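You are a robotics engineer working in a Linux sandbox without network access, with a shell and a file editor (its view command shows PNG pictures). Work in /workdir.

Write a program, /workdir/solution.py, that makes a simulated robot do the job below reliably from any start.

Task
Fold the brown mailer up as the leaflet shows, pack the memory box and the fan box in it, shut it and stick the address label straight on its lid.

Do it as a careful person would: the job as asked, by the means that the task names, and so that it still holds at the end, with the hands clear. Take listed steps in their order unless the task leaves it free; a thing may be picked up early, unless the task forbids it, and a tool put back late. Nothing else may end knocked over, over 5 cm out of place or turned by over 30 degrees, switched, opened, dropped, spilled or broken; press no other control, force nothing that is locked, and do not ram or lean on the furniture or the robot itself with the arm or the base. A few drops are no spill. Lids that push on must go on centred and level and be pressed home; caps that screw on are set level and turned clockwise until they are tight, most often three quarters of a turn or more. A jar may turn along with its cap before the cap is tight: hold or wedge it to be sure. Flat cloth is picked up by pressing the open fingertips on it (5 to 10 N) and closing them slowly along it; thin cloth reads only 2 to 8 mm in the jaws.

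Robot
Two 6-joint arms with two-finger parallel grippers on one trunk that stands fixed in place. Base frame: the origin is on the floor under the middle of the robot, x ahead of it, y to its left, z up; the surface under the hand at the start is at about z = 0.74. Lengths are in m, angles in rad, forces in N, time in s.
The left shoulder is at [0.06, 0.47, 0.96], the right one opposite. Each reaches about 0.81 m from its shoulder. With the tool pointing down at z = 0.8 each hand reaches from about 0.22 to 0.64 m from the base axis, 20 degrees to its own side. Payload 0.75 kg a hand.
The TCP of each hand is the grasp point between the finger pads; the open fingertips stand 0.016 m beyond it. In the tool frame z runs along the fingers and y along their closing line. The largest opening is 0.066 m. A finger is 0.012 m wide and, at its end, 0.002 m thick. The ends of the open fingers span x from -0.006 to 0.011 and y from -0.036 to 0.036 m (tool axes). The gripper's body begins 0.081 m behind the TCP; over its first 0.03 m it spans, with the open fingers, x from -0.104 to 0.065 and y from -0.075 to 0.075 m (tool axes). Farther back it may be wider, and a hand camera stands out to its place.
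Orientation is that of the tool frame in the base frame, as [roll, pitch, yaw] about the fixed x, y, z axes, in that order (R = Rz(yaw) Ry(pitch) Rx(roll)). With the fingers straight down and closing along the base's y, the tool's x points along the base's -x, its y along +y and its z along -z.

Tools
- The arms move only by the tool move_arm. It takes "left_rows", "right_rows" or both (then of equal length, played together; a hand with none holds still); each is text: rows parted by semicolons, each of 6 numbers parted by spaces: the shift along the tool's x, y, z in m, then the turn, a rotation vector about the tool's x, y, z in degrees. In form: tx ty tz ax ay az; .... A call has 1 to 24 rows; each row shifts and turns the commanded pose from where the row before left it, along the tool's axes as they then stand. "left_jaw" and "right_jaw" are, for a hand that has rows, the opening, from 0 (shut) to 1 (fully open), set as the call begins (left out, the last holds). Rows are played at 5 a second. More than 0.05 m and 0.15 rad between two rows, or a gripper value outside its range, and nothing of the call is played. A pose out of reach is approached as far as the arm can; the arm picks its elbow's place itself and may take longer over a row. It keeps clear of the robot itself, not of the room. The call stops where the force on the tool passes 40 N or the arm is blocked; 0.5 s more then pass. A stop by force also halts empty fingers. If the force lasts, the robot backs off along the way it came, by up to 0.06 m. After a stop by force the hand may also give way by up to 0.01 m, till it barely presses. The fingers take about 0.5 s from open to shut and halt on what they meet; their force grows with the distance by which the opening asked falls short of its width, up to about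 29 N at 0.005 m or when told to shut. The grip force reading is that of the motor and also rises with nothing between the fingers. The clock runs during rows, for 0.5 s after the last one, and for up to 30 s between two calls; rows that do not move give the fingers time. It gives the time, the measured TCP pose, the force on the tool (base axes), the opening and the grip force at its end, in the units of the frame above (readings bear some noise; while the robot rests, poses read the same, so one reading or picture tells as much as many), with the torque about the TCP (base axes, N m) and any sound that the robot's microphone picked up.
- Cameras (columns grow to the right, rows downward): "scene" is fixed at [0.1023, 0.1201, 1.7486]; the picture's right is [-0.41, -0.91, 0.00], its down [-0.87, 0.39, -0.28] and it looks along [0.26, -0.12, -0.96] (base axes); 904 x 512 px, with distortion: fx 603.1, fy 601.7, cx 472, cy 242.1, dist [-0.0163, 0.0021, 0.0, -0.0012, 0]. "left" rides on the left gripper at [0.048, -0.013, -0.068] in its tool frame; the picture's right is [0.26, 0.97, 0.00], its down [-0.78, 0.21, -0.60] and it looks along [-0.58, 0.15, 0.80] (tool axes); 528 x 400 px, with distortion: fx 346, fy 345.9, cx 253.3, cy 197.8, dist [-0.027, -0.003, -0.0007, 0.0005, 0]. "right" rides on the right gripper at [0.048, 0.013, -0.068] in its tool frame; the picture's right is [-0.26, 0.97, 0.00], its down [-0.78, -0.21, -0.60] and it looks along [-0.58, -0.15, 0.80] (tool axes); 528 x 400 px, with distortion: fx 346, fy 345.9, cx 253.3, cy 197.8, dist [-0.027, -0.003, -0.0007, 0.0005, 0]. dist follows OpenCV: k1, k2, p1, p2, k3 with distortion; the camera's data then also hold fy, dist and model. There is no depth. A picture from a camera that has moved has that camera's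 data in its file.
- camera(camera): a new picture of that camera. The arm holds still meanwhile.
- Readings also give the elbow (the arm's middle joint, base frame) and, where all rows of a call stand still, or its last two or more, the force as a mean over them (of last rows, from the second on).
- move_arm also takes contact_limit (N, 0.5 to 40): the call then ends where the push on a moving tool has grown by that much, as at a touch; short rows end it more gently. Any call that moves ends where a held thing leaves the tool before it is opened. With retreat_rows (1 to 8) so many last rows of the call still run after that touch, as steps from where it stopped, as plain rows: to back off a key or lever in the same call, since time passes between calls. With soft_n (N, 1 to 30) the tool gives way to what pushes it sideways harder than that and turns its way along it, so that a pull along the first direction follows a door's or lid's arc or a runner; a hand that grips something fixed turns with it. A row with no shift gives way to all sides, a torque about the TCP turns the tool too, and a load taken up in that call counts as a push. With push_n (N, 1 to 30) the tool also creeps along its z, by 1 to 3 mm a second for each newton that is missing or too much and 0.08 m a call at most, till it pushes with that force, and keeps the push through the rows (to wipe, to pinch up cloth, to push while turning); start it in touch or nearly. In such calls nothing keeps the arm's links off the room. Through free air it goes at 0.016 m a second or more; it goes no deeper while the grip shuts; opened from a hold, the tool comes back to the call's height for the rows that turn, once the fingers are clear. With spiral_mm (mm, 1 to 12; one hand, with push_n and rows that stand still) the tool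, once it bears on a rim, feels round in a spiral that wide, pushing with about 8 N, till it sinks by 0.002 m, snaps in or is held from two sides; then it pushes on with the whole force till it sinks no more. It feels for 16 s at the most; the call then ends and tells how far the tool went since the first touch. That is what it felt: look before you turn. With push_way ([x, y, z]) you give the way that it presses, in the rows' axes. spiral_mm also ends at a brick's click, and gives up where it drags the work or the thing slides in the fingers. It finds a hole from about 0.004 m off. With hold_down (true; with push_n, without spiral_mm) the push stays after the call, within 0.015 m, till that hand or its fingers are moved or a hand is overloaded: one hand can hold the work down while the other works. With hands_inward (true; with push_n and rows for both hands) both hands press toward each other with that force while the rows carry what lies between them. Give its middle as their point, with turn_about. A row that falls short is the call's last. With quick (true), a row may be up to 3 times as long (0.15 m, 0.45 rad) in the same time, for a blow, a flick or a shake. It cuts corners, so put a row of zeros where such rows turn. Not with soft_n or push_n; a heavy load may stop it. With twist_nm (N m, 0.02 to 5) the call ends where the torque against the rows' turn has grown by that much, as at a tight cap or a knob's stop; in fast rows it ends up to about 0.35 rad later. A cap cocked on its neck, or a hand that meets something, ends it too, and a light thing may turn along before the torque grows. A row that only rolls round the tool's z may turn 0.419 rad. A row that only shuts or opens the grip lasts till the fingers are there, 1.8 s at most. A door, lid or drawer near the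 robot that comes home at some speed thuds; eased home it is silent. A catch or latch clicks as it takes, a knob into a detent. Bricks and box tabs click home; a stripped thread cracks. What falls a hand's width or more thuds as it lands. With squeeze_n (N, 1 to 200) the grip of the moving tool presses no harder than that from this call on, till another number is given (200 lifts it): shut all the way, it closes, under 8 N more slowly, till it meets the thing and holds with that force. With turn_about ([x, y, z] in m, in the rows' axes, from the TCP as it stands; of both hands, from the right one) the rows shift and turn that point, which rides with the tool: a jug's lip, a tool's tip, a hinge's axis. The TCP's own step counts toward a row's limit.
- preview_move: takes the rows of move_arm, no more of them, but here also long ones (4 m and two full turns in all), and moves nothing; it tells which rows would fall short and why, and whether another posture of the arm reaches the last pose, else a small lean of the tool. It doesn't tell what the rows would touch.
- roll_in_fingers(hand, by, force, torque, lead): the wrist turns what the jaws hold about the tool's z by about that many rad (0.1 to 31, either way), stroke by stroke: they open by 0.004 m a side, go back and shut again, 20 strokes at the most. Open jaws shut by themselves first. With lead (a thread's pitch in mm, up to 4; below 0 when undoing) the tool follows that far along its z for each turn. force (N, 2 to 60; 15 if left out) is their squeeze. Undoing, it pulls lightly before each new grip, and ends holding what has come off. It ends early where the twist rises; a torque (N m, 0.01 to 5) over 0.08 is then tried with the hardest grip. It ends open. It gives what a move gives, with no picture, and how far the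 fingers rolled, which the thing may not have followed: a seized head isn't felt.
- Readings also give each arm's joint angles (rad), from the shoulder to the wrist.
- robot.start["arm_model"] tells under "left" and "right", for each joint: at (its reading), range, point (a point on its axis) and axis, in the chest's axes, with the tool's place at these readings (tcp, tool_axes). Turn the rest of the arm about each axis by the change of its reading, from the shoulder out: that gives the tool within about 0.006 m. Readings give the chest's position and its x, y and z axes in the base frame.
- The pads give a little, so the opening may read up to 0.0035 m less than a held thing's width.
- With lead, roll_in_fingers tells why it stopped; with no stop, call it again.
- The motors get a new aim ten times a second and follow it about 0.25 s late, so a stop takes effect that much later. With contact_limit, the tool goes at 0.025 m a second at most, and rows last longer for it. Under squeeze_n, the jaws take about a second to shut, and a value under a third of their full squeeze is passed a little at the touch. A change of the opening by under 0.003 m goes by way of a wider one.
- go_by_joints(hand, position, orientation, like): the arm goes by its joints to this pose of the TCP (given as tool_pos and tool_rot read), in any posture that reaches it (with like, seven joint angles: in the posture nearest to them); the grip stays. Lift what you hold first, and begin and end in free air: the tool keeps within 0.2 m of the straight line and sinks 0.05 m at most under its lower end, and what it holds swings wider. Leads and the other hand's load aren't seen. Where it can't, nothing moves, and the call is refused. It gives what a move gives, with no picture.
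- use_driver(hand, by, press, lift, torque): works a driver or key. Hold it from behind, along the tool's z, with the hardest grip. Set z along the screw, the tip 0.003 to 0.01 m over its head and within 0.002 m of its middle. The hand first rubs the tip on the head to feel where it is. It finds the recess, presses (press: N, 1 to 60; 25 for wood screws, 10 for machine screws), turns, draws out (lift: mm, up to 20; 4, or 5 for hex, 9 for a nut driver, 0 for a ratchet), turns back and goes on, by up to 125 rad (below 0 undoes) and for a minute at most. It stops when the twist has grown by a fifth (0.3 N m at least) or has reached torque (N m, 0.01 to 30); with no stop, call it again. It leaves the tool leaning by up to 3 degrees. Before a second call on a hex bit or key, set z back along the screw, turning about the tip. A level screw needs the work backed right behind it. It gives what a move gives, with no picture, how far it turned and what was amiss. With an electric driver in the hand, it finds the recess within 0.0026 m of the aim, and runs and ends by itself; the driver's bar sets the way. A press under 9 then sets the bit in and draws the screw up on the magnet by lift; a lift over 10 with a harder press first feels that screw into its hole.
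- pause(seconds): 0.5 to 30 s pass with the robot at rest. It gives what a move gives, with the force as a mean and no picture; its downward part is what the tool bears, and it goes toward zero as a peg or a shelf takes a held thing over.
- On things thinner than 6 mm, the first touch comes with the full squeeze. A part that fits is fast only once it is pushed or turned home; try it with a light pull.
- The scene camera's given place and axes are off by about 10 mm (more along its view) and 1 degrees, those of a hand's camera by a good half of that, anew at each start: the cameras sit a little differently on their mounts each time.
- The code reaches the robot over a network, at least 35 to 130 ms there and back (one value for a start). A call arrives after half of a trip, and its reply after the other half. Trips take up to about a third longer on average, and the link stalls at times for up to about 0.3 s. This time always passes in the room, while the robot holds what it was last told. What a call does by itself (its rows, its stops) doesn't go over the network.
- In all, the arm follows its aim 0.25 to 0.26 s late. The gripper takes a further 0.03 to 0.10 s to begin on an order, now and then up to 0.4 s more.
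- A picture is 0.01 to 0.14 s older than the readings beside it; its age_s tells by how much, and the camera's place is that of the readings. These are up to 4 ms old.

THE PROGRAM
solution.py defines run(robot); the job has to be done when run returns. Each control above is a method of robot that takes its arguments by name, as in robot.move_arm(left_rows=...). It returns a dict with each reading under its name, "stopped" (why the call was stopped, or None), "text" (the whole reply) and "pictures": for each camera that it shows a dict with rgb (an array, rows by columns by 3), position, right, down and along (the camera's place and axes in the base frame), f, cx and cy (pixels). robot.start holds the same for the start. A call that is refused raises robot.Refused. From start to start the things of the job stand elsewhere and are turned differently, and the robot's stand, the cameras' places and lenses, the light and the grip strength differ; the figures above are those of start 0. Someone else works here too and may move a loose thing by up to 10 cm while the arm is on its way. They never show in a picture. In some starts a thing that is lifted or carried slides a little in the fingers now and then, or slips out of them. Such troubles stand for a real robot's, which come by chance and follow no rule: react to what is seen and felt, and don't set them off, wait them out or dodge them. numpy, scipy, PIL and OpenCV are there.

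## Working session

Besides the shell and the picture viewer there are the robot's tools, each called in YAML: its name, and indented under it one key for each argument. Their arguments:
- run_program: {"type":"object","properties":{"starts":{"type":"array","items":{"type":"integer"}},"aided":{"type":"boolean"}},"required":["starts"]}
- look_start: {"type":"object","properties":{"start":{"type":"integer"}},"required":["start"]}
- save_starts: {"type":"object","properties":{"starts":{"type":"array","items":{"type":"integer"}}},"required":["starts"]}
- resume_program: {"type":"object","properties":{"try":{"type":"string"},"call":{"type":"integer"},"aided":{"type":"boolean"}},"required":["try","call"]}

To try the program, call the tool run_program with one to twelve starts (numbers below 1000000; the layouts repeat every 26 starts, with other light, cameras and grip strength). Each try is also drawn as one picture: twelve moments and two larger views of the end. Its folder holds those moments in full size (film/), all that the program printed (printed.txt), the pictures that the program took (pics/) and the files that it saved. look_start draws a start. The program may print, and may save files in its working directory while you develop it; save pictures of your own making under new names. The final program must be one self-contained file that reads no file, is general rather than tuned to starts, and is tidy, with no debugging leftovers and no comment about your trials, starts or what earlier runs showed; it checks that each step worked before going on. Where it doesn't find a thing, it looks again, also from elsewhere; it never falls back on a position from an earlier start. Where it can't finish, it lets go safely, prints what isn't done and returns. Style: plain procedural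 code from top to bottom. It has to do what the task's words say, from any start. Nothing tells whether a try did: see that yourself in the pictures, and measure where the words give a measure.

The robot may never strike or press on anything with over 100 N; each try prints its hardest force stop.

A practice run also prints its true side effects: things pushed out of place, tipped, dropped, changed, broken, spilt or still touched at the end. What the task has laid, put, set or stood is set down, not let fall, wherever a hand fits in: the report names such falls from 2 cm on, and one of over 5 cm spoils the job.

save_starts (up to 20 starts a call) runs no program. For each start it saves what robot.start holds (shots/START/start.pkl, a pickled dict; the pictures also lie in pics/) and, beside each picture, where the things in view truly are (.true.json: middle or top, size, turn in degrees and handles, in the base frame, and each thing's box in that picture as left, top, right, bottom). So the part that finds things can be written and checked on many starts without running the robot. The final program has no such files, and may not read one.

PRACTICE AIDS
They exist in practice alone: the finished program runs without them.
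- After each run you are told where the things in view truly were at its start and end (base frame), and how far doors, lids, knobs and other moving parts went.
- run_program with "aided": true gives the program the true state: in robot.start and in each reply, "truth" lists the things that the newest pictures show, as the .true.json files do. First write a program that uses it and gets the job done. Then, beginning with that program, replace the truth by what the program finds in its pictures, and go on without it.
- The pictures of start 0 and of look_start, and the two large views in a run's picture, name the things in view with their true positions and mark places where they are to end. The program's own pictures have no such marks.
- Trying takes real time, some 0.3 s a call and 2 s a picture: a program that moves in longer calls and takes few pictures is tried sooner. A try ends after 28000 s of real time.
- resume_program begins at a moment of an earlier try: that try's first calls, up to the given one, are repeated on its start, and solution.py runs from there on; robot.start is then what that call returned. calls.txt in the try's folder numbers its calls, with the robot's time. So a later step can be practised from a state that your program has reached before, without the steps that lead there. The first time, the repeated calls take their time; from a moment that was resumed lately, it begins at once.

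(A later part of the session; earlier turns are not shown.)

```bash
cd /workdir && cat dev/part_6erect.py
```

```text
# ---------------------------------------------------------------- holding and moving the mailer

ON_FLAP, ON_LEFT_WALL, ON_RIGHT_WALL, BY_RIGHT_WALL = (203, -5, 6), (-80, -5, 74), (81, -8, 74), (89, -10, 75)
TIPPING, PACKING, SHUTTING = spot(400, 280, 105), spot(446, 400, -71), spot(375, 235, -97)


def flat_place(x):
    """A place for the flat blank that is clear of the wall and leaves the left hand room at the table's end."""
    return spot(*np.minimum(things['table'][:2, 3] + (-44, 218), (x, 355)), -90)


def left_out():
    y = min(things['table'][1, 3] + 186, 290)
    return spot(412, y, heading((412, y, 0) - SHOULDER[L]) - 90)


def right_out():
    return spot(385, 270 if things['table'][0, 3] > 470 else min(things['table'][1, 3] + 172, 270), 68)


def lies_at(place):
    return apart(mailer['pose'], place) < 18 and askew(mailer['pose'], place) < 8


def slope(name):
    return np.degrees(np.arccos(np.clip(panel(creases, name)[2, 2], -1, 1)))


def let_up():
    if now.pop('holding', False):
        move(R, above(aim(R), 25), step=8, press=0 * UP)


def stand_back():
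    let_up()
    park(R)


def hold_down(point):
    """The right hand presses on the flat flap or lays its fingers across a finished wall."""
    p = apply(mailer['pose'], point)
    way = heading(p - SHOULDER[R] if point == ON_FLAP else -point[0] * mailer['pose'][:, 0])
    T = max((tool(p, way + 180, tilt, way) for tilt in ((45, 35, 25) if point == ON_FLAP else (69,))),
            key=lambda T: min(slack(posture(R, T)[None]), 10))
    if now.get('holding') != point or apart(where(R), T) > (20 if point == ON_FLAP else 7):
        let_up()
        if clearances(R, [posture(R, T)])['other arm'] < 20 and width(L) > 10:
            park(L)
        travel(R, above(T, 30), {ON_FLAP: 66, ON_LEFT_WALL: 50}.get(point, 60))
        now['holding'] = point
        settle(R, above(T, 9), 2)
        move(R, above(aim(R), -9), step=5)
    if not arm[R]['press'].any():
        bear(R, 18)
        tell('held', [R])


def carry(*places):
    hold = inv(mailer['pose']) @ aim(L)
    try:
        move(L, *[T @ hold for T in through([mailer['pose'], *places], 12, 4)])
    finally:
        mailer['pose'] = level(aim(L) @ inv(hold))


def drag(place):
    T, way = mailer['pose'] @ tool((0, 40, 3), -90), (place - mailer['pose'])[:3, 3]
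    travel(L, above(T, 20), 66)
    move(L, T, step=6)
    bear(L, 14)
    move(L, T, press=7 * unit(way) - 14 * UP)
    move(L, make(way) @ T, step=8)
    bear(L, 0)
    move(L, above(aim(L), 40))
    mailer['pose'] = place


def carry_by_front(hand_up, *places):
    stand_back()
    hold = mailer['pose'] @ crease('front', 86) @ bite(-35, -95, 90, hand_up)
    travel(L, behind(hold, 55), 56)
    move(L, hold, step=15)
    grip(L, 0)
    carry(*places)
    grip(L, 20)
    move(L, behind(aim(L), 60))


def take_left_wall(height=45):
    stand_back()
    hold = mailer['pose'] @ tool((-90, -8, height), 90, 10, 90)
    travel(L, behind(hold, 45), 30)
    move(L, hold, step=12)
    if grip(L, 0) < 4:
        raise Failed('the side wall is not in the hand')


def leave_left_wall():
    grip(L, 26)
    move(L, behind(aim(L), 50))


def turn_right_side_out():
    while not lies_at(right_out()):
        with attempt('floor'):
            take_left_wall()
            yaw = heading(mailer['pose'][:, 0]) % 360
            places = [mailer['pose'], *[spot(440, 350, via) for via in (210, 150) if via < yaw], right_out()]
            carry(*[above(T, 4) for T in places], right_out())
            leave_left_wall()


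def bring_tray(place):
    while not lies_at(place):
        with attempt('floor'):
            yaw = heading(mailer['pose'][:, 0]) % 360
            if yaw < 215:
                carry_by_front(-1, *[spot(390, 340, via) for via in (110, 215) if via > yaw], place)
            else:
                take_left_wall(52)
                carry(place)
                leave_left_wall()


# ---------------------------------------------------------------- the front and back walls

# For the flaps that are raised from flat: a point of the free edge, its distance from the crease, the hand's roll.
FLAPS = {'front': ((-35, -124.5, 0), 68, 180), 'left inner': ((-234, 0, 0), 67, -90)}


def pinch(name, gap, tilt, angle=0):
    edge, length, roll = FLAPS[name]
    out = np.array([cos(PANELS[name][2]), sin(PANELS[name][2]), 0])
    return (make(gap * out) @ turn(np.cross(out, UP), angle, edge - length * out + 1.5 * UP)
            @ turn(np.cross(out, UP), tilt, edge) @ tool(edge - 33 * out, roll))


def tip_heights():
    return apply(where(L), [(0, -33, 0), (0, 33, 0)])[:, 2]


def slide_to_edge(name):
    """Feels for the table beside a flap and brings the lower fingertip to its edge, just clear of the table."""
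    beside, against = (mailer['pose'] @ pinch(name, gap, -6) for gap in (6, -2))
    travel(L, above(beside, 30), 66)
    settle(L, above(beside, 6), 1.5)
    move(L, above(aim(L), -8.5), step=2)
    tell('ground' + tips(L), [L])
    ground = tip_heights().min()
    for height in (1, 0.2, -0.6):
        home_in(L, above(beside, ground + height), 0.6, UP)
        move(L, against @ inv(beside) @ aim(L), step=4)
        tell('slid' + tips(L), [L])
        if tip_heights().min() < ground + 2:
            home_in(L, above(against, ground + 1))
            return ground
        move(L, beside @ inv(against) @ aim(L), step=4)
    raise Failed('the finger passes over the edge')


def start_flap(name):
    """Raises a flat flap: one finger bears on it by the crease while the other, off the table, clamps its free edge."""
    M, tilt = above(mailer['pose'], slide_to_edge(name) + 0.2), -2.2
    inward = -M[:3, :3] @ (cos(PANELS[name][2]), sin(PANELS[name][2]), 0)
    tell('there' + tips(L), [L])
    move(L, M @ pinch(name, -2, tilt), angle=2, press=2 * inward - 3 * UP)
    move(L, aim(L), aim(L), press=5 * inward - 22 * UP)
    tell('pressed' + tips(L), [L])
    while np.ptp(tip_heights()) > 2.6 and tilt < 0:
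        tilt += 0.6
        move(L, M @ pinch(name, -2, tilt))
    grip(L, 50, squeeze_n=9)
    tell('pinched %.1f' % tilt + tips(L), [L])
    move(L, *[M @ pinch(name, -2, tilt, a) for a in np.linspace(3, 55, 10)], press=-10 * UP)
    tell('raised', [L])
    wait(3)
    move(L, aim(L), aim(L), jaw=66, squeeze_n=200, press=0 * UP)
    move(L, behind(aim(L), 35))
    creases[name] = 24


def catching(name, first, tilt, twist):
    """The poses and gaps with which closing jaws draw a half-raised flap up into line with the hand."""
    _, _, roll = FLAPS[name]
    edge, length = ((-35, -124.5, 0), 68) if name == 'front' else ((-234, -15, 0), 69)
    way = PANELS[name][2]
    out, depth, poses, gaps = np.array([cos(way), sin(way), 0]), 19 / cos(tilt), [], []
    for angle in np.linspace(first, 90 - tilt, 8):
        lip = apply(turn(np.cross(out, UP), angle, edge - length * out + 1.5 * UP), edge)
        gaps.append((depth * cos(tilt + angle) + 3) / sin(tilt + angle))
        poses.append(tool(lip, roll, tilt, way + 180) @ shift(0, sin(way - roll) * gaps[-1] / 2, depth)
                     @ turn((0, 1, 0), twist))
    return poses, gaps


def catch(name, tilt, twist, ahead):
    poses, gaps = catching(name, max(slope(name), 20), tilt, twist)
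    poses = [mailer['pose'] @ T for T in poses]
    travel(L, above(behind(poses[0], 35), 10), gaps[0] + 18, ahead)
    move(L, behind(poses[0], 30), poses[0], step=10)
    move(L, *poses, jaw=0)
    tell('caught', [L])


LEFT_GRASP = (35, -28)
LEFT_HOLD = catching('left inner', 20, *LEFT_GRASP)[0][-1]


def front_course(place, tilt, twist):
    """The poses of the hand that catches the front wall at a place, sets it upright and carries the blank by it."""
    first, *_, caught = catching('front', 20, tilt, twist)[0]
    upright = crease('front', tilt) @ caught
    stops = [place @ T for T in (above(behind(first, 35), 10), first, caught, upright)]
    return stops[:1] + through([*stops, flat_place(410) @ upright], 60, 7) + [flat_place(410) @ crease('front', 58) @ upright]


def front_grasp(place):
    """The margin with which the front wall can be caught, a tilt that clears the platform and a twist that spares the wrist."""
    def margin(poses):
        bent = np.degrees(np.abs(follow(L, poses, posture(L, *poses))[:, 4]).min())
        return min(ease(L, poses, 45, [*PANELS, *BOXES, 'other arm']), 2 * bent - 14, 12)

    return max((margin(front_course(place, tilt, twist)) - 0.25 * abs(twist) - (25 - tilt), tilt, twist)
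               for tilt in (25, 20, 15) for twist in (0, 8, -8, 15, -15))


def starting_place():
    """Where the left hand can best get at the front flap, with the least dragging."""
    def worth(place):
        poses = [place @ pinch('front', 0, 0, angle) for angle in (0, 28, 55)]
        leaflet, wall = (outside(apply(place, BLANK), obstacles[name]).min() for name in ('leaflet', 'wall'))
        margin = min(ease(L, poses, 66, [*PANELS, *BOXES, 'other arm']), leaflet if place is M else min(leaflet - 12, 4 * wall + 8))
        return min(margin, front_grasp(place)[0] if margin > 0 else -50) - 0.04 * apart(place, M) - 2 * (place is not M)

    M = mailer['pose']
    others = [spot(*flat_place(x)[:2, 3] + (0, y), heading(M[:, 0])) for x in (390, 410, 430, 450) for y in range(-60, 61, 30)]
    return max([M, *others], key=worth)


def blank_route(first, last):
    """Straight, shifting first or turning first, whichever keeps the blank off the leaflet."""
    def room(route):
        points = np.vstack([apply(T, BLANK) for T in through([first, *route], 20, 6)])
        return round(min(outside(points, obstacles['leaflet']).min(), 25))

    return max([last], [make(last[:3, 3], first[:3, :3]), last], [make(first[:3, 3], last[:3, :3]), last], key=room)


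def make_room():
    """Lays a box aside if the blank would push it; where there is no room for it, the other box goes first."""
    first = starting_place()
    legs = [([mailer['pose'], first], {}),
            ([first, *blank_route(first, flat_place(410)), flat_place(380)], {'front': 90}),
            ([flat_place(380), left_out()], {'front': 90, 'back': 90})]
    swept = cKDTree(np.vstack([apply(T @ panel({**FLAT, **angles}, name), RIMS[name][0][::3])
                               for stops, angles in legs for T in through(stops, 15, 4) for name in PANELS]))

    def suits(name, pose, margin):
        return swept.query(apply(pose, SHAPES[name]))[0].min() > margin

    def lay_aside(name, farthest):
        return any(shift_box(hand, name, lambda place: apart(place, MIDDLE) < farthest and suits(name, place, 22))
                   for hand in ((L, R) if things[name][1, 3] > 40 else (R, L)))

    for name, other in permutations(sorted(BOXES, key=lambda name: things[name][1, 3])):
        while not suits(name, things[name], 15):
            with attempt():
                if not lay_aside(name, np.inf) and not lay_aside(other, apart(things[other], MIDDLE) - 30):
                    break
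    park(R)


def crease_front():
    def swing(first, last, count):
        move(L, *[mailer['pose'] @ crease('front', angle) @ hold for angle in np.linspace(first, last, count)])

    _, tilt, twist = front_grasp(mailer['pose'])
    log('grasp', _, tilt, twist, xyw(mailer['pose']))
    catch('front', tilt, twist, front_course(mailer['pose'], tilt, twist))
    hold = inv(mailer['pose'] @ crease('front', 90 - tilt)) @ aim(L)
    swing(95 - tilt, 90, 5)
    carry(*blank_route(mailer['pose'], flat_place(410)))
    swing(95, 151, 12)
    tell('crease', [L])
    wait(9)
    swing(143, 87, 11)
    grip(L, 20)
    move(L, behind(aim(L), 45))
    creases.update({'front': 86, 'left front ear': -7, 'right front ear': -7})


def fold_front():
    while creases['front'] < 72:
        with attempt('front'):
            if creases['front'] > 12:
                crease_front()
            elif (place := starting_place()) is mailer['pose']:
                start_flap('front')
            else:
                drag(place)


def start_back():
    """Tips the floor up by the left flap, so that the table folds the back wall."""
    stand_back()
    place = flat_place(380)
    path = [above(place @ crease('back', -angle) @ LEFT_HOLD, 3) for angle in np.linspace(0, 76, 14)]
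    catch('left inner', *LEFT_GRASP, path)
    carry(place)
    move(L, *path)
    tell('pitched', [L])
    wait(6)
    move(L, *path[::-1], place @ LEFT_HOLD)
    creases.update({'back': 40, 'left inner': 30})
    hold_down(ON_FLAP)
    grip(L, 24)
    move(L, behind(aim(L), 50))


def crease_back():
    """The shut fingers push the lid over by its wing, then bear on the back wall itself."""
    def by_wing(angle):
        steep = max(104.5, angle)
        edge = apply(panel({**creases, 'back': angle}, 'left wing'), (-116, 216.5, 0))
        return mailer['pose'] @ tool(edge + (0, 2.3 - 20 * cos(steep), -20 * sin(steep)), 0, 18, 0)

    def on(u, v, angle):
        return mailer['pose'] @ tool(apply(crease('back', angle), (u, v, 0)) + (0, 2.3, 0), 0, 18, 0)

    hold_down(ON_FLAP)
    first = make(12 * mailer['pose'][:3, 1]) @ by_wing(creases['back'])
    travel(L, above(first, 40), 0)
    move(L, first, *[by_wing(angle) for angle in np.linspace(creases['back'], 142, 20)])
    move(L, on(-70, 175, 142), on(-50, 117, 143), step=12)
    move(L, on(-50, 117, 147), step=2, press=-3 * UP)
    tell('back', [L, R])
    wait(10)
    move(L, on(-50, 117, 140), step=3, press=0 * UP)
    move(L, on(-70, 175, 140), by_wing(140), step=20)
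    move(L, *[by_wing(angle) for angle in np.linspace(135, 72, 10)])
    creases.update({'back': 88, 'left back ear': -14, 'right back ear': -14})
    move(L, behind(aim(L), 50))


def fold_back():
    while creases['back'] < 72:
        with attempt('back', 'left inner'):
            if creases['back'] > 18:
                crease_back()
            elif slope('left inner') > 14:
                start_back()
            else:
                start_flap('left inner')


# ---------------------------------------------------------------- the ears and the side walls

# For each ear: the point that is pushed, and the hand's tilt, heading and roll at each of
# the SWING angles, such that only the fingertips touch the card.
SWING = (-28, 18, 62, 105, 146)
PUSHES = {
    'left front ear': ((-133, -74), (36, 39, 41, 43, 48), (72, 58, 40, 20, 0), (235, 222, 207, 192, 176)),
    'left back ear': ((-133, 74), (43, 45, 43, 42, 41), (-56, -35, -10, 8, 24), (150, 160, 172, 187, 200)),
    'right front ear': ((133, -74), (22, 36, 40, 40, 48), (125, 162, 165, 165, 178), (60, 60, 60, 60, 70)),
    'right back ear': ((133, 74), (50, 50, 50, 48, 41), (225, 210, 180, 150, 123), (160, 138, 102, 82, 80))}


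def push_round(name):
    """Pushes an ear so far past square that it springs back to square."""
    def at(angle):
        tip = apply(panel({**creases, 'front': 90, 'back': 90, name: angle}, name), (*point, -4))
        tilt, toward, roll = (np.interp(angle, SWING, values) for values in turns)
        return mailer['pose'] @ tool(tip, roll, tilt, toward)

    point, *turns = PUSHES[name]
    path = [at(angle) for angle in np.linspace(creases[name] - 14, 149, 20)]
    travel(L, behind(path[0], 60), 0, path)
    move(L, *path, step=15)
    tell(name, [L])
    wait(8)
    move(L, *[at(angle) for angle in np.linspace(149, 68, 8)])
    move(L, behind(aim(L), 70))
    creases[name] = 87


def fold_left_ears():
    for name, place in (('left back ear', flat_place(380)), ('left front ear', left_out())):
        while creases[name] < 72:
            with attempt(name):
                if lies_at(place):
                    hold_down(ON_FLAP)
                    push_round(name)
                else:
                    carry_by_front(1, place)


def nudge_walls():
    """Sets the front and back walls upright, so that their ears lie low enough for the side to roll over them."""
    by_wing = [tool((-128, v, 138), 0, 28, 25) @ shift(0, 33, 0) for v in (108, 57)]
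    for wall, gap, first, last in (('back', 66, *by_wing), ('front', 0, *[tool((-60, v, 52), 180) for v in (-98, -61)])):
        first, last = mailer['pose'] @ first, mailer['pose'] @ last
        travel(L, above(first, 42), gap)
        move(L, first, last, last, step=9)
        move(L, through([first, last], 14, 9)[1], above(first, 42))
        creases[wall] = 88


def side_angles(side, outer, top, inner):
    return {**creases, side + ' outer': outer, side + ' top': top, side + ' inner': inner}


def left_swing(hold, *stages):
    return [mailer['pose'] @ T for T in folding('left inner', hold, *[side_angles(L, *stage) for stage in stages])]


def raise_left_side():
    hold = inv(panel(side_angles(L, 0, 0, 55), 'left inner')) @ LEFT_HOLD
    path = left_swing(hold, (0, 0, 55), (45, 5, 50), (93, 5, 30))
    catch('left inner', *LEFT_GRASP, path)
    move(L, *path)
    tell('swung', [L])
    wait(7)
    move(L, *left_swing(hold, (93, 5, 30), (58, 5, 33)))
    grip(L, 24)
    move(L, behind(aim(L), 40))
    tell('left', [L])
    creases.update(side_angles(L, 50, 2, 28))


def curl_left_side():
    """The pads cover the inner wall's crease, which is broken already, so that the fresh one below it has to give."""
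    hold = bite(-161, -38, 0, -1) @ turn((0, 1, 0), -17)
    T = placed('left inner') @ hold
    travel(L, placed('left inner') @ shift(-92, 0, 0) @ hold, 36)
    move(L, T, step=15)
    move(L, mailer['pose'] @ panel(side_angles(L, 74, 2, 8), 'left inner') @ hold, step=6, jaw=0)
    grip(L, 0)
    tell('deep', [L])
    move(L, *left_swing(hold, (74, 10, 0), (71, 62, 0)))
    tell('curled', [L])
    wait(4)
    move(L, *left_swing(hold, (71, 62, 0), (53, 40, 0)))
    grip(L, 36)
    move(L, behind(aim(L), 85))
    tell('left', [L])
    creases.update(side_angles(L, 50, 30, 15))


def fork(side, u, z, outer=90):
    """The hand astride a side wall, leaning with it."""
    return mailer['pose'] @ crease(side + ' outer', outer - 90) @ tool((SIDE[side] * u, 0, z), 90, 12, 90)


def push_over(side):
    """One open finger pushes the side upright, then its inner wall over and down, close to the fold."""
    def against(*angles):
        steep, depth = max(104.5, sum(angles)), 53 if side == L else 36
        u, _, z = apply(panel(side_angles(side, *angles), side + ' inner'), (s * 234, 0, 0))
        return fork(side, s * u - depth * cos(steep) + 21.3, z - depth * sin(steep))

    s, (outer, top, inner) = SIDE[side], [creases[side + part] for part in (' outer', ' top', ' inner')]
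    travel(L, behind(against(outer - 9, top, inner), 65), 38)
    move(L, *[against(angle, top, inner) for angle in np.linspace(outer - 9, 90, 10)], step=12)
    move(L, against(90, 18, inner + 5), step=2, press=-2.5 * s * mailer['pose'][:3, 0])
    tell('upright', [L])
    move(L, *[against(90, angle, inner + 15) for angle in np.linspace(20, 85, 9)], press=0 * UP)
    tell('top', [L])


def roll_side(side):
    """Straddles the side wall's fold, creases it between the fingers, pinches the wall shut and draws the tabs down."""
    outer, curl = creases[side + ' outer'], creases[side + ' top'] + creases[side + ' inner']
    if curl < 80:
        push_over(side)
    else:
        path = [fork(side, 80, 61, angle) for angle in np.linspace(outer, 90, 9)]
        travel(L, behind(path[0], 45), 38, path)
        move(L, *path, step=9)
        tell('again', [L])
    if curl > 25:
        move(L, fork(side, 87, 59), step=4)
        move(L, fork(side, 85, 57), fork(side, 85, 46), step=2, jaw=21)
        tell('narrow', [L])
        wait(3)
    move(L, fork(side, 77, 48), fork(side, 77, 21), step=4, jaw=38)
    tell('forked', [L])
    now['clicks'] = 0
    creases.update(side_angles(side, 50, 55, 65))
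    move(L, fork(side, 90, 23), step=3, jaw=0)
    for u, squeeze in ((91, 15), (92, 20)):
        grip(L, 0, squeeze_n=200)
        tell('pinched', [L])
        grip(L, 0, squeeze_n=squeeze)
        move(L, fork(side, u, 13), step=2, press=-14 * UP)
        tell('drawn', [L])
        if now['clicks'] >= 2:
            break
        if squeeze < 20:
            move(L, aim(L), fork(side, 90, 24), step=4, jaw=15, press=0 * UP)
    move(L, aim(L), aim(L), jaw=45, squeeze_n=200, press=0 * UP)
    move(L, behind(aim(L), 85))
    if now['clicks']:
        creases.update(side_angles(side, 90, 90, 90))


def stands(side):
    """A side wall whose tabs have not caught springs open again."""
    return creases[side + ' outer'] > 80 and creases[side + ' top'] > 45


def press_home(side):
    """Bears on the side wall above its two tabs, unless both have been heard to click."""
    creases.update({**side_angles(side, 90, 93, 87), side + ' front ear': 90, side + ' back ear': 90, 'front': 86})
    while now['clicks'] < 2:
        with attempt():
            T = mailer['pose'] @ tool((SIDE[side] * 88, -8, 71), 90 - 90 * SIDE[side])
            travel(L, above(T, 30), 58)
            settle(L, above(T, 9))
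            move(L, above(aim(L), -9), step=3)
            bear(L, 22)
            tell('home', [L])
            move(L, above(T, 30), step=8, press=0 * UP)
            break


def fold_left_side():
    while not stands(L):
        with attempt('left outer', 'left inner'):
            if not lies_at(left_out()):
                carry_by_front(1, left_out())
                continue
            hold_down(ON_FLAP)
            if creases['left top'] > 20:
                roll_side(L)
            elif creases['left outer'] > 30:
                curl_left_side()
            elif slope('left inner') > 14:
                nudge_walls()
                raise_left_side()
            else:
                start_flap('left inner')
    press_home(L)


def fold_right_ears():
    for name in ('right back ear', 'right front ear'):
        while creases[name] < 72:
            turn_right_side_out()
            with attempt(name):
                hold_down(ON_LEFT_WALL)
                push_round(name)


def tip_over():
    """Stands the tray on its open side, so that the table folds that side's outer wall."""
    take_left_wall()
    carry(TIPPING)
    hold = inv(TIPPING) @ aim(L)
    path = [above(TIPPING @ crease('right outer', -angle) @ hold, 2 + angle / 8) for angle in np.linspace(0, 93, 17)]
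    move(L, *path)
    tell('tipped', [L])
    wait(7)
    move(L, *path[::-1], TIPPING @ hold)
    carry(right_out())
    leave_left_wall()
    creases['right outer'] = 42


def fold_right_side():
    while not stands(R):
        turn_right_side_out()
        with attempt('right outer', 'right inner', 'right wing'):
            if creases['right outer'] > 26:
                hold_down(ON_LEFT_WALL)
                roll_side(R)
            else:
                tip_over()
    press_home(R)
```

```bash
cd /workdir && cat dev/core.py
```

```text
"""Folds the mailer, packs the two boxes, shuts it and sticks the label on.

Lengths are in mm. The world frame is the robot's base frame with z = 0 on the table.
The mailer's frame lies under the middle of its floor: x to the right, y to the lid, z up.
A pose is a 4 x 4 matrix; that of a hand has its origin between the two fingertips.
"""
import re
from contextlib import contextmanager, suppress
from functools import lru_cache
from itertools import groupby, islice, permutations, product

import cv2
import numpy as np
from scipy.ndimage import map_coordinates
from scipy.optimize import least_squares
from scipy.spatial import ConvexHull, cKDTree
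from scipy.spatial.transform import Rotation

L, R = 'left', 'right'
OTHER = {L: R, R: L}
UP = np.array([0., 0., 1.])


class Failed(Exception):
    """A step of the job that could not be done."""


# ---------------------------------------------------------------- geometry

def unit(v):
    return np.asarray(v, float) / np.linalg.norm(v)


def make(p=(0, 0, 0), rot=None):
    T = np.eye(4)
    T[:3, 3] = p
    if rot is not None:
        T[:3, :3] = rot
    return T


def shift(x, y, z):
    return make((x, y, z))


def spin(vector):
    return cv2.Rodrigues(np.asarray(vector, float))[0]


def spin_of(T):
    return Rotation.from_matrix(T[:3, :3]).as_rotvec()


def turn(axis, degrees, about=(0, 0, 0)):
    rot = spin(unit(axis) * np.radians(degrees))
    return make(about - rot @ np.asarray(about, float), rot)


def inv(T):
    return make(-T[:3, :3].T @ T[:3, 3], T[:3, :3].T)


def apply(T, points):
    return np.asarray(points, float) @ T[:3, :3].T + T[:3, 3]


def sin(degrees):
    return np.sin(np.radians(degrees))


def cos(degrees):
    return np.cos(np.radians(degrees))


def heading(v):
    return np.degrees(np.arctan2(v[1], v[0]))


def tool(p, roll, tilt=0, toward=0):
    """Fingertips at p with the camera's side facing roll, then tilted to point toward a heading."""
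    T = turn((sin(toward), -cos(toward), 0), tilt) @ turn(UP, roll) @ turn((1, 0, 0), 180)
    return make(p, T[:3, :3])


def spot(x, y, yaw):
    return shift(x, y, 0) @ turn(UP, yaw)


def level(T):
    return spot(*T[:2, 3], heading(T[:, 0]))


def above(T, height):
    return shift(0, 0, height) @ T


def behind(T, distance):
    return T @ shift(0, 0, -distance)


def oblong(left, right, near, far):
    return [(left, near), (right, near), (right, far), (left, far)]


def solid(outline, *heights):
    return np.array([(u, v, z) for z in heights for u, v in outline], float)


def apart(A, B):
    return np.linalg.norm((B - A)[:3, 3])


def askew(A, B):
    return np.degrees(np.linalg.norm(spin_of(inv(A) @ B)))


def through(stops, step, angle):
    """The poses that lead from the first stop through the others, in steps of at most so many mm and degrees."""
    poses = []
    for A, B in zip(stops, stops[1:]):
        n = int(max(1, np.ceil(apart(A, B) / step), np.ceil(askew(A, B) / angle)))
        way, rv = (B - A)[:3, 3] / n, spin_of(inv(A) @ B) / n
        poses += [make(A[:3, 3] + way * i, A[:3, :3] @ spin(rv * i)) for i in range(1, n + 1)]
    return poses


# ---------------------------------------------------------------- the arms

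TABLE = 740.
SIDE = {L: -1, R: 1}
SHOULDER = {L: np.array([60., 470., 220.]), R: np.array([60., -470., 220.])}
UPPER_ARM, FOREARM, HAND, BEND = np.hypot(300, 59.55), 300., 199.8, np.arctan2(59.55, 300)
TIP = shift(3.6, 0, 17)
LOW = np.array([-3.02, -1.78, 0.3, -3.02, -1.8, -3.02])
HIGH = np.array([3.02, 1.205, 3.07, 3.02, 2.17, 3.02])
STIFFNESS = np.array([54., 300., 250., 20., 50., 10.])

now = {}
arm = {L: {}, R: {}}


def about_y(a):
    c, s = np.cos(a), np.sin(a)
    return np.array([[c, 0, s], [0, 1, 0], [-s, 0, c]])


def about_z(a):
    c, s = np.cos(a), np.sin(a)
    return np.array([[c, -s, 0], [s, c, 0], [0, 0, 1]])


def forward(hand, q):
    """The TCP's pose as the robot reckons it from its joints."""
    s = SIDE[hand]
    waist = about_z(s * q[0])
    fore = waist @ about_y(q[1] + q[2])
    rot = fore @ about_z(s * q[3]) @ about_y(q[4]) @ about_z(s * q[5])
    elbow = SHOULDER[hand] + UPPER_ARM * (waist @ about_y(q[1] + BEND))[:, 2]
    return make(elbow + FOREARM * fore[:, 2] + HAND * rot[:, 2], rot)


def backward(hand, T, near):
    """The joints for a TCP pose that lie nearest to the given ones; too far a pose breaks the elbow's limit."""
    s = SIDE[hand]
    w = T[:3, 3] - HAND * T[:3, 2] - SHOULDER[hand]
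    d = min(np.linalg.norm(w), UPPER_ARM + FOREARM - 1e-6)
    q0 = s * np.arctan2(w[1], w[0])
    q1 = (np.arctan2(np.hypot(w[0], w[1]), w[2]) - BEND
          - np.arccos((UPPER_ARM ** 2 + d * d - FOREARM ** 2) / (2 * UPPER_ARM * d)))
    q2 = np.pi + BEND - np.arccos((UPPER_ARM ** 2 + FOREARM ** 2 - d * d) / (2 * UPPER_ARM * FOREARM))
    M = (about_z(s * q0) @ about_y(q1 + q2)).T @ T[:3, :3]
    pitch = np.arccos(np.clip(M[2, 2], -1, 1))
    changes = [np.array([q0, q1, q2, s * np.arctan2(f * M[1, 2], f * M[0, 2]), f * pitch,
                         s * np.arctan2(f * M[2, 1], -f * M[2, 0])]) - near for f in (1, -1)]
    return near + min(((c + np.pi) % (2 * np.pi) - np.pi for c in changes), key=lambda c: c @ c)


def base_error(hand, errors):
    return make(SHOULDER[hand] + errors[12:15], spin([errors[15], errors[16], 0])) @ make(-SHOULDER[hand])


def true_pose(hand, q, errors=None):
    """Where the fingertips really are; errors: camera mount (6), joint offsets (6), arm base (5)."""
    errors = arm[hand]['errors'] if errors is None else errors
    return base_error(hand, errors) @ forward(hand, q + errors[6:12]) @ TIP


def joints_for(hand, T, near=None):
    errors = arm[hand]['errors']
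    near = arm[hand]['q'] if near is None else near
    return backward(hand, inv(base_error(hand, errors)) @ T @ inv(TIP), near + errors[6:12]) - errors[6:12]


def mount(hand, errors=None):
    """The camera's pose in the fingertips' frame."""
    errors = arm[hand]['errors'] if errors is None else errors
    stated = arm[hand]['mount']
    return inv(TIP) @ make(stated[:3, 3] + errors[:3], spin(errors[3:6]) @ stated[:3, :3])


def follow(hand, path, near=None):
    joints = []
    for T in path:
        near = joints_for(hand, T, near)
        joints.append(near)
    return np.array(joints)


def allowed(q):
    return bool(np.all((q > LOW) & (q < HIGH)))


def read_pose(hand):
    reply = now['reply']
    return make(np.array(reply[hand + '_tool_pos']) * 1000 - TABLE * UP,
                Rotation.from_euler('xyz', reply[hand + '_tool_rot']).as_matrix())


def stated_pose(picture):
    axes = Rotation.from_matrix(np.column_stack([picture[key] for key in ('right', 'down', 'along')]))
    return make(np.array(picture['position']) * 1000 - TABLE * UP, axes.as_matrix())


def read_joints(hand):
    return backward(hand, read_pose(hand), np.delete(now['reply'][hand + '_joint angles'], 2))


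def where(hand):
    return true_pose(hand, read_joints(hand))


def aim(hand):
    return true_pose(hand, arm[hand]['q'])


def width(hand):
    return now['reply'][hand + '_width'] * 1000


def force(hand):
    return np.array(now['reply'][hand + '_ft_force'])


def lag(q, way):
    """How far the joints stay behind their command, from friction and from the arm's weight."""
    s, c = np.sin([q[1] + q[2], q[3], q[4]]), np.cos([q[1] + q[2], q[3], q[4]])
    elbow = 3.09 * s[0] + 0.54 * (s[0] * c[2] + c[0] * c[1] * s[2])
    shoulder = 5.82 * np.sin(q[1] + BEND) + elbow
    stick = np.array([4.6, 2.6 + 1.65 * abs(shoulder), 3 * elbow, 3.5, 3, 6.7])
    sag = np.array([0, 2.4 * shoulder + 2, 4.3 * elbow, -8.6 * s.prod(), -2, 0])
    return (stick * way - sag) / 1000


def give(hand, q, push):
    """How far the joints yield when the fingertips push with this force."""
    tips = np.array([(forward(hand, q + dq) @ TIP)[:3, 3] for dq in np.r_[np.eye(6), np.zeros((1, 6))] * 1e-3])
    return (tips[:6] - tips[6]) @ push / STIFFNESS


def take_over(hand):
    arm[hand].update(command=read_joints(hand), q=read_joints(hand), way=np.zeros(6), press=0 * UP, exact=False)


def begin(robot):
    now.update(robot=robot, reply=robot.start, clicks=0)
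    for hand in arm:
        arm[hand].update(errors=np.zeros(17), load=np.zeros((0, 3)),
                         mount=inv(read_pose(hand)) @ stated_pose(robot.start['pictures'][hand]))
        take_over(hand)


def commands_for(hand, joints, press):
    a = arm[hand]
    commands = [a['command']]
    for q, push in zip(joints, np.linspace(a['press'], press, len(joints) + 1)[1:]):
        change = q - a['q'] + give(hand, q, push - a['press'])
        a.update(way=np.clip(a['way'] + 300 * change, -1, 1), q=q, press=push)
        commands.append(np.clip(q + lag(q, a['way']) + give(hand, q, push), LOW - 0.015, HIGH + 0.015))
    a['command'] = commands[-1]
    return commands


def rows_through(hand, commands):
    poses = [forward(hand, q) for q in commands]
    steps = [inv(A) @ B for A, B in zip(poses, poses[1:])]
    return [np.r_[step[:3, 3] / 1000, np.degrees(spin_of(step))] for step in steps]


def rows_needed(hand, first, last):
    count = int(np.abs(last - first).max() / 0.2) + 1
    while any(np.linalg.norm(row[:3]) > 0.042 or np.linalg.norm(row[3:]) > 8.2
              for row in rows_through(hand, np.linspace(first, last, count + 1))):
        count += 1
    return count


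def send(commands, jaws, options):
    """Plays joint commands as rows. A stop makes both arms forget their command, and with it their push."""
    steps = {hand: [path[0]] for hand, path in commands.items()}
    for i in range(min(map(len, commands.values())) - 1):
        count = max(rows_needed(hand, *path[i:i + 2]) for hand, path in commands.items())
        for hand, path in commands.items():
            steps[hand] += list(np.linspace(*path[i:i + 2], count + 1)[1:])
    total = min(map(len, steps.values()))
    for first in range(0, total - 1, 24):
        call = {hand + '_jaw': float(np.clip(gap / 66, 0, 1)) for hand, gap in jaws.items() if not first}
        for hand in steps:
            rows = rows_through(hand, steps[hand][first:first + 25])
            call[hand + '_rows'] = ';'.join(' '.join('%.6f' % v for v in row) for row in rows)
        reply = now['reply'] = now['robot'].move_arm(**call, **options)
        now['clicks'] += str(reply.get('heard')).count('click')
        trouble = reply['stopped'] or next((key for key in reply if 'out of reach' in key), None)
        if trouble and 'held thing' in trouble:
            row = re.search(r'row (\d+)', trouble)
            done = min(first + (int(row[1]) if row else 24), total - 1)
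            rest = {hand: steps.get(hand, [arm[hand]['command']] * total)[done:] for hand in arm}
            for hand in arm:
                rest[hand].insert(0, read_joints(hand) + lag(read_joints(hand), 0) / 3)
                arm[hand]['exact'] = False
            return send(rest, {}, {})
        if trouble:
            for hand in arm:
                take_over(hand)
            raise Failed(trouble)
    for hand in commands:
        a = arm[hand]
        if abs(read_joints(hand)[3] - a['q'][3]) > np.pi / 2:
            a.update({key: backward(hand, forward(hand, a[key]), read_joints(hand)) for key in ('q', 'command')})


def play(joints, jaws=None, presses=None, **options):
    """Takes the arms through equally long lists of joint angles."""
    for hand, path in joints.items():
        if not allowed(path):
            raise Failed('the %s arm does not reach' % hand)
    send({hand: commands_for(hand, path, (presses or {}).get(hand, arm[hand]['press']))
          for hand, path in joints.items()}, jaws or {}, options)


def move(hand, *poses, step=35, angle=6.3, jaw=None, press=None, **options):
    play({hand: follow(hand, through([aim(hand), *poses], step, angle))}, None if jaw is None else {hand: jaw},
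         None if press is None else {hand: press}, **options)


def grip(hand, gap, **options):
    move(hand, aim(hand), aim(hand), jaw=gap, **options)
    return width(hand)


def bear(hand, newtons):
    move(hand, aim(hand), aim(hand), aim(hand), press=-newtons * UP)


def home_in(hand, T, within=1, axes=(1, 1, 1)):
    """Aims past a pose by as much as the fingertips fall short of it."""
    for _ in range(3):
        short = (T - where(hand))[:3, 3] * axes
        if np.linalg.norm(short) > within:
            move(hand, make(np.clip(0.8 * short, -4, 4)) @ aim(hand))


def settle(hand, T, within=1, axes=(1, 1, 1)):
    move(hand, T, step=8)
    home_in(hand, T, within, axes)


def wait(seconds):
    now['reply'] = now['robot'].pause(seconds=seconds)


def slack(joints):
    """Degrees by which the joints stay off their stops, the wrist off straight and the elbow off stretched."""
    return np.degrees(min((joints - LOW).min(), (HIGH - joints).min(), np.abs(joints[:, 4]).min() + 0.02,
                          joints[:, 2].min() - 0.85))


def posture(hand, *poses):
    """The joints at the first pose with the wrist on the side that suits all the poses better."""
    q = joints_for(hand, poses[0])
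    both = [joints_for(hand, poses[0], (near + np.pi) % (2 * np.pi) - np.pi)
            for near in (q, q * [1, 1, 1, 1, -1, 1] + [0, 0, 0, np.pi, 0, np.pi])]
    return max(both, key=lambda q: min((HIGH - np.abs(follow(hand, poses, q)))[:, 3:].min(), 0.3) - 0.05 * abs(q[3]))


def reset(hand, q):
    """Takes the arm a short way by its joints, after which the commanded pose is known exactly."""
    command = q + lag(q, 0)
    T = forward(hand, command)
    try:
        now['reply'] = now['robot'].go_by_joints(
            hand=hand, position=list((T[:3, 3] + TABLE * UP) / 1000), like=list(np.insert(command, 2, 0)),
            orientation=list(Rotation.from_matrix(T[:3, :3]).as_euler('xyz')))
        arm[hand].update(q=q, command=command, way=np.zeros(6), press=0 * UP, exact=True)
    except now['robot'].Refused:
        take_over(hand)
```

```bash
cd /workdir && grep -n "" runs/071_start132/log.txt | awk -F: 'NR>0' | sed -n '/fold_left_side/,$p' | cut -c1-260 | head -70
```

```text
79:  File "solution.py", line 1770, in fold_left_side
80:    with attempt('left outer', 'left inner'):
81:         ~~~~~~~^^^^^^^^^^^^^^^^^^^^^^^^^^^^
83:    return next(self.gen)
84:  File "solution.py", line 964, in attempt
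85:    raise Failed('it did not work in several tries')
86:<run_path>.Failed: it did not work in several tries
87:
```

```bash
cd /workdir && sed -n 1,78p runs/071_start132/log.txt | cut -c1-250
```

```text
293/293 258/267 241/265 219/242 247/243 241/250 289/310 260/266 232/232 212/208 248/270 301/323 257/276 297/297 366/390 243/247 336/336 326/344 320/347 293/292 314/333   off [0.8 0.9 0.8 1.  1.4 1.4 0.9 1.7 0.6 0.7 1.3 1.7 0.7 1.9 1.8 2.9 2.8 1.4 0.8
table 0.31 (595.0,225.0,0.0)
gauge (-4.6,8.5,0.0) [0.3 0.5 0.1]
[ 0.1 -0.4 -1.2  0.8 -0.4  0.1 -0.   0.1 -0.1 -0.  -1.1 -0.2  0.  -0.1  0.1  0.3 -0.6] [-1.1 -0.7  0.6  0.1 -1.4  0.7  0.4 -0.1 -0.1 -1.1 -1.3  2.8 -0.   0.1 -1.1  0.3  0.3] 1.0974514
MARK find_mailer 88 clock 154 cpu 7 pics 21
  #97 seen memory box 0.77 (499.0,182.5,59.5) err (-1.3,0.0,0.5) z8 t0
  #97 seen fan box 0.84 (463.9,36.0,28.0) err (-1.0,-0.1,-0.0) z11 t0
  #97 seen feeder 0.86 (418.0,-124.5,-90.5) err (0.1,-0.7,-0.5) z75 t0
  #97 seen leaflet 0.62 (647.0,-36.0,-90.0) err (0.6,3.3,-0.0) z133 t0
MARK find_things 98 clock 165 cpu 9 pics 24
  #102 seen memory box 0.94 (499.5,183.4,59.5) err (-0.3,0.0,0.5) z8 t0
  #106 seen memory box 0.50 off(0.0,-2.0,-2.0) err (-0.3,-2.0,-1.5) z8 t0
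  #110 took memory box l(246,140,5)e(-0,1,-1)F(2,4,4)w44.1
  #117 set memory box l(310,226,9)e(-2,1,-2)F(-2,-13,2)w44.1
MARK make_room 120 clock 206 cpu 12 pics 26
  #125 ground tips z -0.0 6.6 l(-34,-99,3)e(-1,0,2)F(2,-3,15)w66.2
  #129 slid tips z -0.0 6.3 l(-34,-95,3)e(-1,-4,-1)F(4,-10,8)w66.2
  #132 there tips z 1.0 7.6 l(-35,-88,4)e(-0,-1,-2)F(0,1,-0)w66.2 M(0,5,-0)t0
  #134 pressed tips z -0.1 3.0 l(-36,-86,1)e(-1,3,0)F(-4,-4,24)w66.1 M(-0,6,-0)t0
  #137 pinched -1.0 tips z 0.8 2.9 l(-36,-84,2)e(-1,5,1)F(2,-10,24)w64.1 M(1,7,-0)t0
  #138 raised l(-34,-69,25)e(1,6,-5)F(-0,-1,10)w52.3 M(0,5,-0)t0 f=19
#148 look 0.91 0.9s moved (-0.0,6.6,0.0) err (0.1,0.4,0.1)t0 f=17/19 
grasp 0.3960388554099623 15 0 (483.0,462.3,-114.9)
  #152 caught l(-38,-67,49)e(-3,2,1)F(4,-6,3)w2.4 M(-4,5,1)t1 f=71
  #155 crease l(-34,-14,32)e(1,0,7)F(-2,-12,14)w3.5 M(0,6,0)t0 f=142 lfe=-7 rfe=-7
#165 look 0.88 1.3s moved (-1.4,2.8,0.2) err (0.1,0.1,0.2)t0 f=87/86 
MARK fold_front 166 clock 304 cpu 16 pics 30
  #171 ground tips z 7.3 0.3 l(-207,0,4)e(0,3,2)F(1,0,7)w65.9 f=86
  #175 slid tips z 7.4 0.3 l(-200,1,4)e(-1,3,-1)F(-3,7,-3)w65.8
  #178 there tips z 9.1 1.9 l(-199,1,6)e(1,5,0)F(-1,7,-4)w65.8 M(3,1,-0)t0
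  #180 pressed tips z 3.1 0.1 l(-196,2,2)e(3,2,-0)F(-6,-4,26)w65.8 M(6,1,-0)t0
  #182 pinched -1.6 tips z 2.7 0.1 l(-196,2,1)e(3,2,-0)F(-6,-3,30)w65.5 M(6,1,1)t0
  #183 raised l(-181,2,29)e(4,2,-0)F(1,-4,25)w63.1 M(8,7,2)t0 li=54
#192 look 0.90 1.3s moved (6.9,7.5,1.8) err (0.1,0.6,0.0)t0 b=-0/-0 li=26/27 
  #195 caught l(-194,-13,38)e(-3,2,-1)F(-4,4,-6)w1.8 M(-6,1,-0)t1 lo=5 lt=6 li=44
  #197 pitched l(-193,77,82)e(-2,1,-1)F(4,-11,4)w1.9 M(-5,49,-1)t76 b=72 l=4 lo=-0
  #204 held r(206,-3,5)e(0,-0,-3)F(-7,5,15)w66.0 M(-4,1,0)t0 b=32 l=0 lo=4
#212 look 0.79 1.4s moved (-2.9,0.5,-0.4) err (0.7,-0.2,-0.4)t0 b=32/32 li=29 
  #216 back l(-54,11,43)e(-4,2,7)F(-6,-12,30)w0.0 r(210,-3,5)e(2,-0,-4)F(-6,3,18)w66.0 M(1,6,-2)t0 b=145 lbe=-17 lo=0 lt=1 li=28 rbe=-17
#228 look 0.73 1.4s moved (1.1,2.4,-0.4) err (0.8,0.2,0.3)t0 f=79/78 b=92/91 li=27 
MARK fold_back 229 clock 440 cpu 22 pics 36
  #231 left back ear l(-59,32,18)e(-3,3,-1)F(-4,4,-5)w0.0 f=78 b=78 lbe=144 rbe=-22
#240 look 0.77 0.9s moved (-0.5,-0.4,-0.2) err (0.3,-0.2,0.1)t0 b=78/78 lbe=91 
#255 look 0.78 1.5s moved (-0.1,-1.4,0.5) err (-0.2,0.1,-0.5)t0 f=87/86 lfe=-8/-9 
  #262 held r(205,-5,3)e(4,2,-8)F(-3,-0,15)w66.0 f=86 lbe=86
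  #266 left front ear l(-60,-30,17)e(-4,-1,-2)F(3,-7,3)w0.0 M(1,30,-7)t1 f=98 lfe=3
#278 look 0.78 0.9s moved (0.4,34.0,-8.6) err (0.1,0.5,-0.1)t1 lfe=87 
MARK fold_left_ears 279 clock 558 cpu 27 pics 42
#294 look 0.85 1.4s moved (1.3,2.1,0.3) err (-0.5,0.4,0.2)t0 lfe=87/2 lo=-1/0 li=28/27 BAD
  #301 held r(205,-3,3)e(6,0,-9)F(-6,-1,13)w65.9 f=84
  #311 caught l(-194,-12,41)e(-3,3,2)F(-6,4,-4)w1.9 b=89 lt=6 li=47
  #313 swung l(-100,-24,114)e(-41,-9,5)F(-19,-8,7)w5.5 M(9,-7,3)t17 lt=115 li=10 rfe=-12 ro=13
  #317 left l(-126,-33,144)e(-5,1,0)F(-3,6,-1)w23.9 M(4,-5,2)t1 lt=71 ro=-1
#323 look 0.72 1.8s moved (4.7,-4.2,1.6) err (0.6,1.0,-0.1)t1 f=83/84 lo=5 li=81 
#329 look 0.74 9.5s moved (4.6,-4.0,1.7) err (0.6,1.2,-0.1)t1 f=81/84 b=91/91 lo=4 li=82 
  #339 caught l(-190,-15,38)e(1,-0,-1)F(5,-5,4)w0.0 li=24
  #341 swung l(-59,-15,109)e(1,-0,0)F(-3,-3,1)w0.0
  #345 left l(-121,-35,143)e(1,-1,-1)F(-1,6,-3)w24.1
#351 look 0.71 1.5s moved (-0.8,-0.5,-0.2) err (0.2,-0.2,-0.3)t1 lo=4 li=94 
NOWAY the left hand finds no free way [12.  7. 85. 35. 92. 77.] [  -4.   27.   66. -128. -107. -104.] [{}, {}]
#356 look 0.74 8.1s moved (-0.0,-0.5,-0.2) err (1.0,-0.1,-0.3)t1 f=87/86 b=92/91 lo=4 li=93 
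  #366 caught l(-191,-17,37)e(1,-2,-2)F(6,-4,3)w0.0
  #368 swung l(-60,-15,108)e(0,-0,-1)F(-2,-5,3)w0.0
  #372 left l(-122,-35,142)e(-1,-2,-2)F(-2,7,-2)w23.7
#378 look 0.71 1.7s moved (-1.7,0.1,-0.1) err (-0.7,-0.1,-0.4)t1 lo=7 li=93 
NOWAY the left hand finds no free way [ -2.   8.  81.  46. 105.  64.] [  -9.   13.   80. -128. -106. -124.] [{}, {}]
#383 look 0.72 9.1s moved (-1.8,0.1,-0.1) err (-0.9,-0.1,-0.4)t1 f=85/86 b=92/91 lo=6 li=93 
  #393 caught l(-191,-18,37)e(0,-3,-2)F(6,-5,3)w0.0
  #395 swung l(-60,-16,108)e(-1,-1,-2)F(-3,-5,2)w0.0
  #399 left l(-123,-35,142)e(-1,-1,-2)F(-1,6,-2)w24.0
#405 look 0.65 1.8s moved (2.0,0.4,0.3) err (1.1,0.3,-0.1)t1 lo=2 li=95 
#411 look 0.67 9.3s moved (1.6,0.1,0.2) err (0.7,0.1,-0.2)t1 f=86/86 b=92/91 lo=3 li=94 
  #421 caught l(-192,-17,36)e(-1,-2,-3)F(5,-4,3)w0.0
  #423 swung l(-60,-17,106)e(-0,-2,-3)F(-2,-6,2)w0.0
  #427 left l(-123,-34,142)e(-1,-1,-2)F(-1,7,-2)w24.1
#433 look 0.63 1.9s moved (-0.1,0.2,0.1) err (1.5,0.7,-0.1)t1 lo=20 li=85 
#439 look 0.68 10.2s moved (0.2,0.2,0.0) err (1.8,0.6,-0.2)t1 f=85/86 b=91/90 lo=3 li=94 
         ~~~~^^
```

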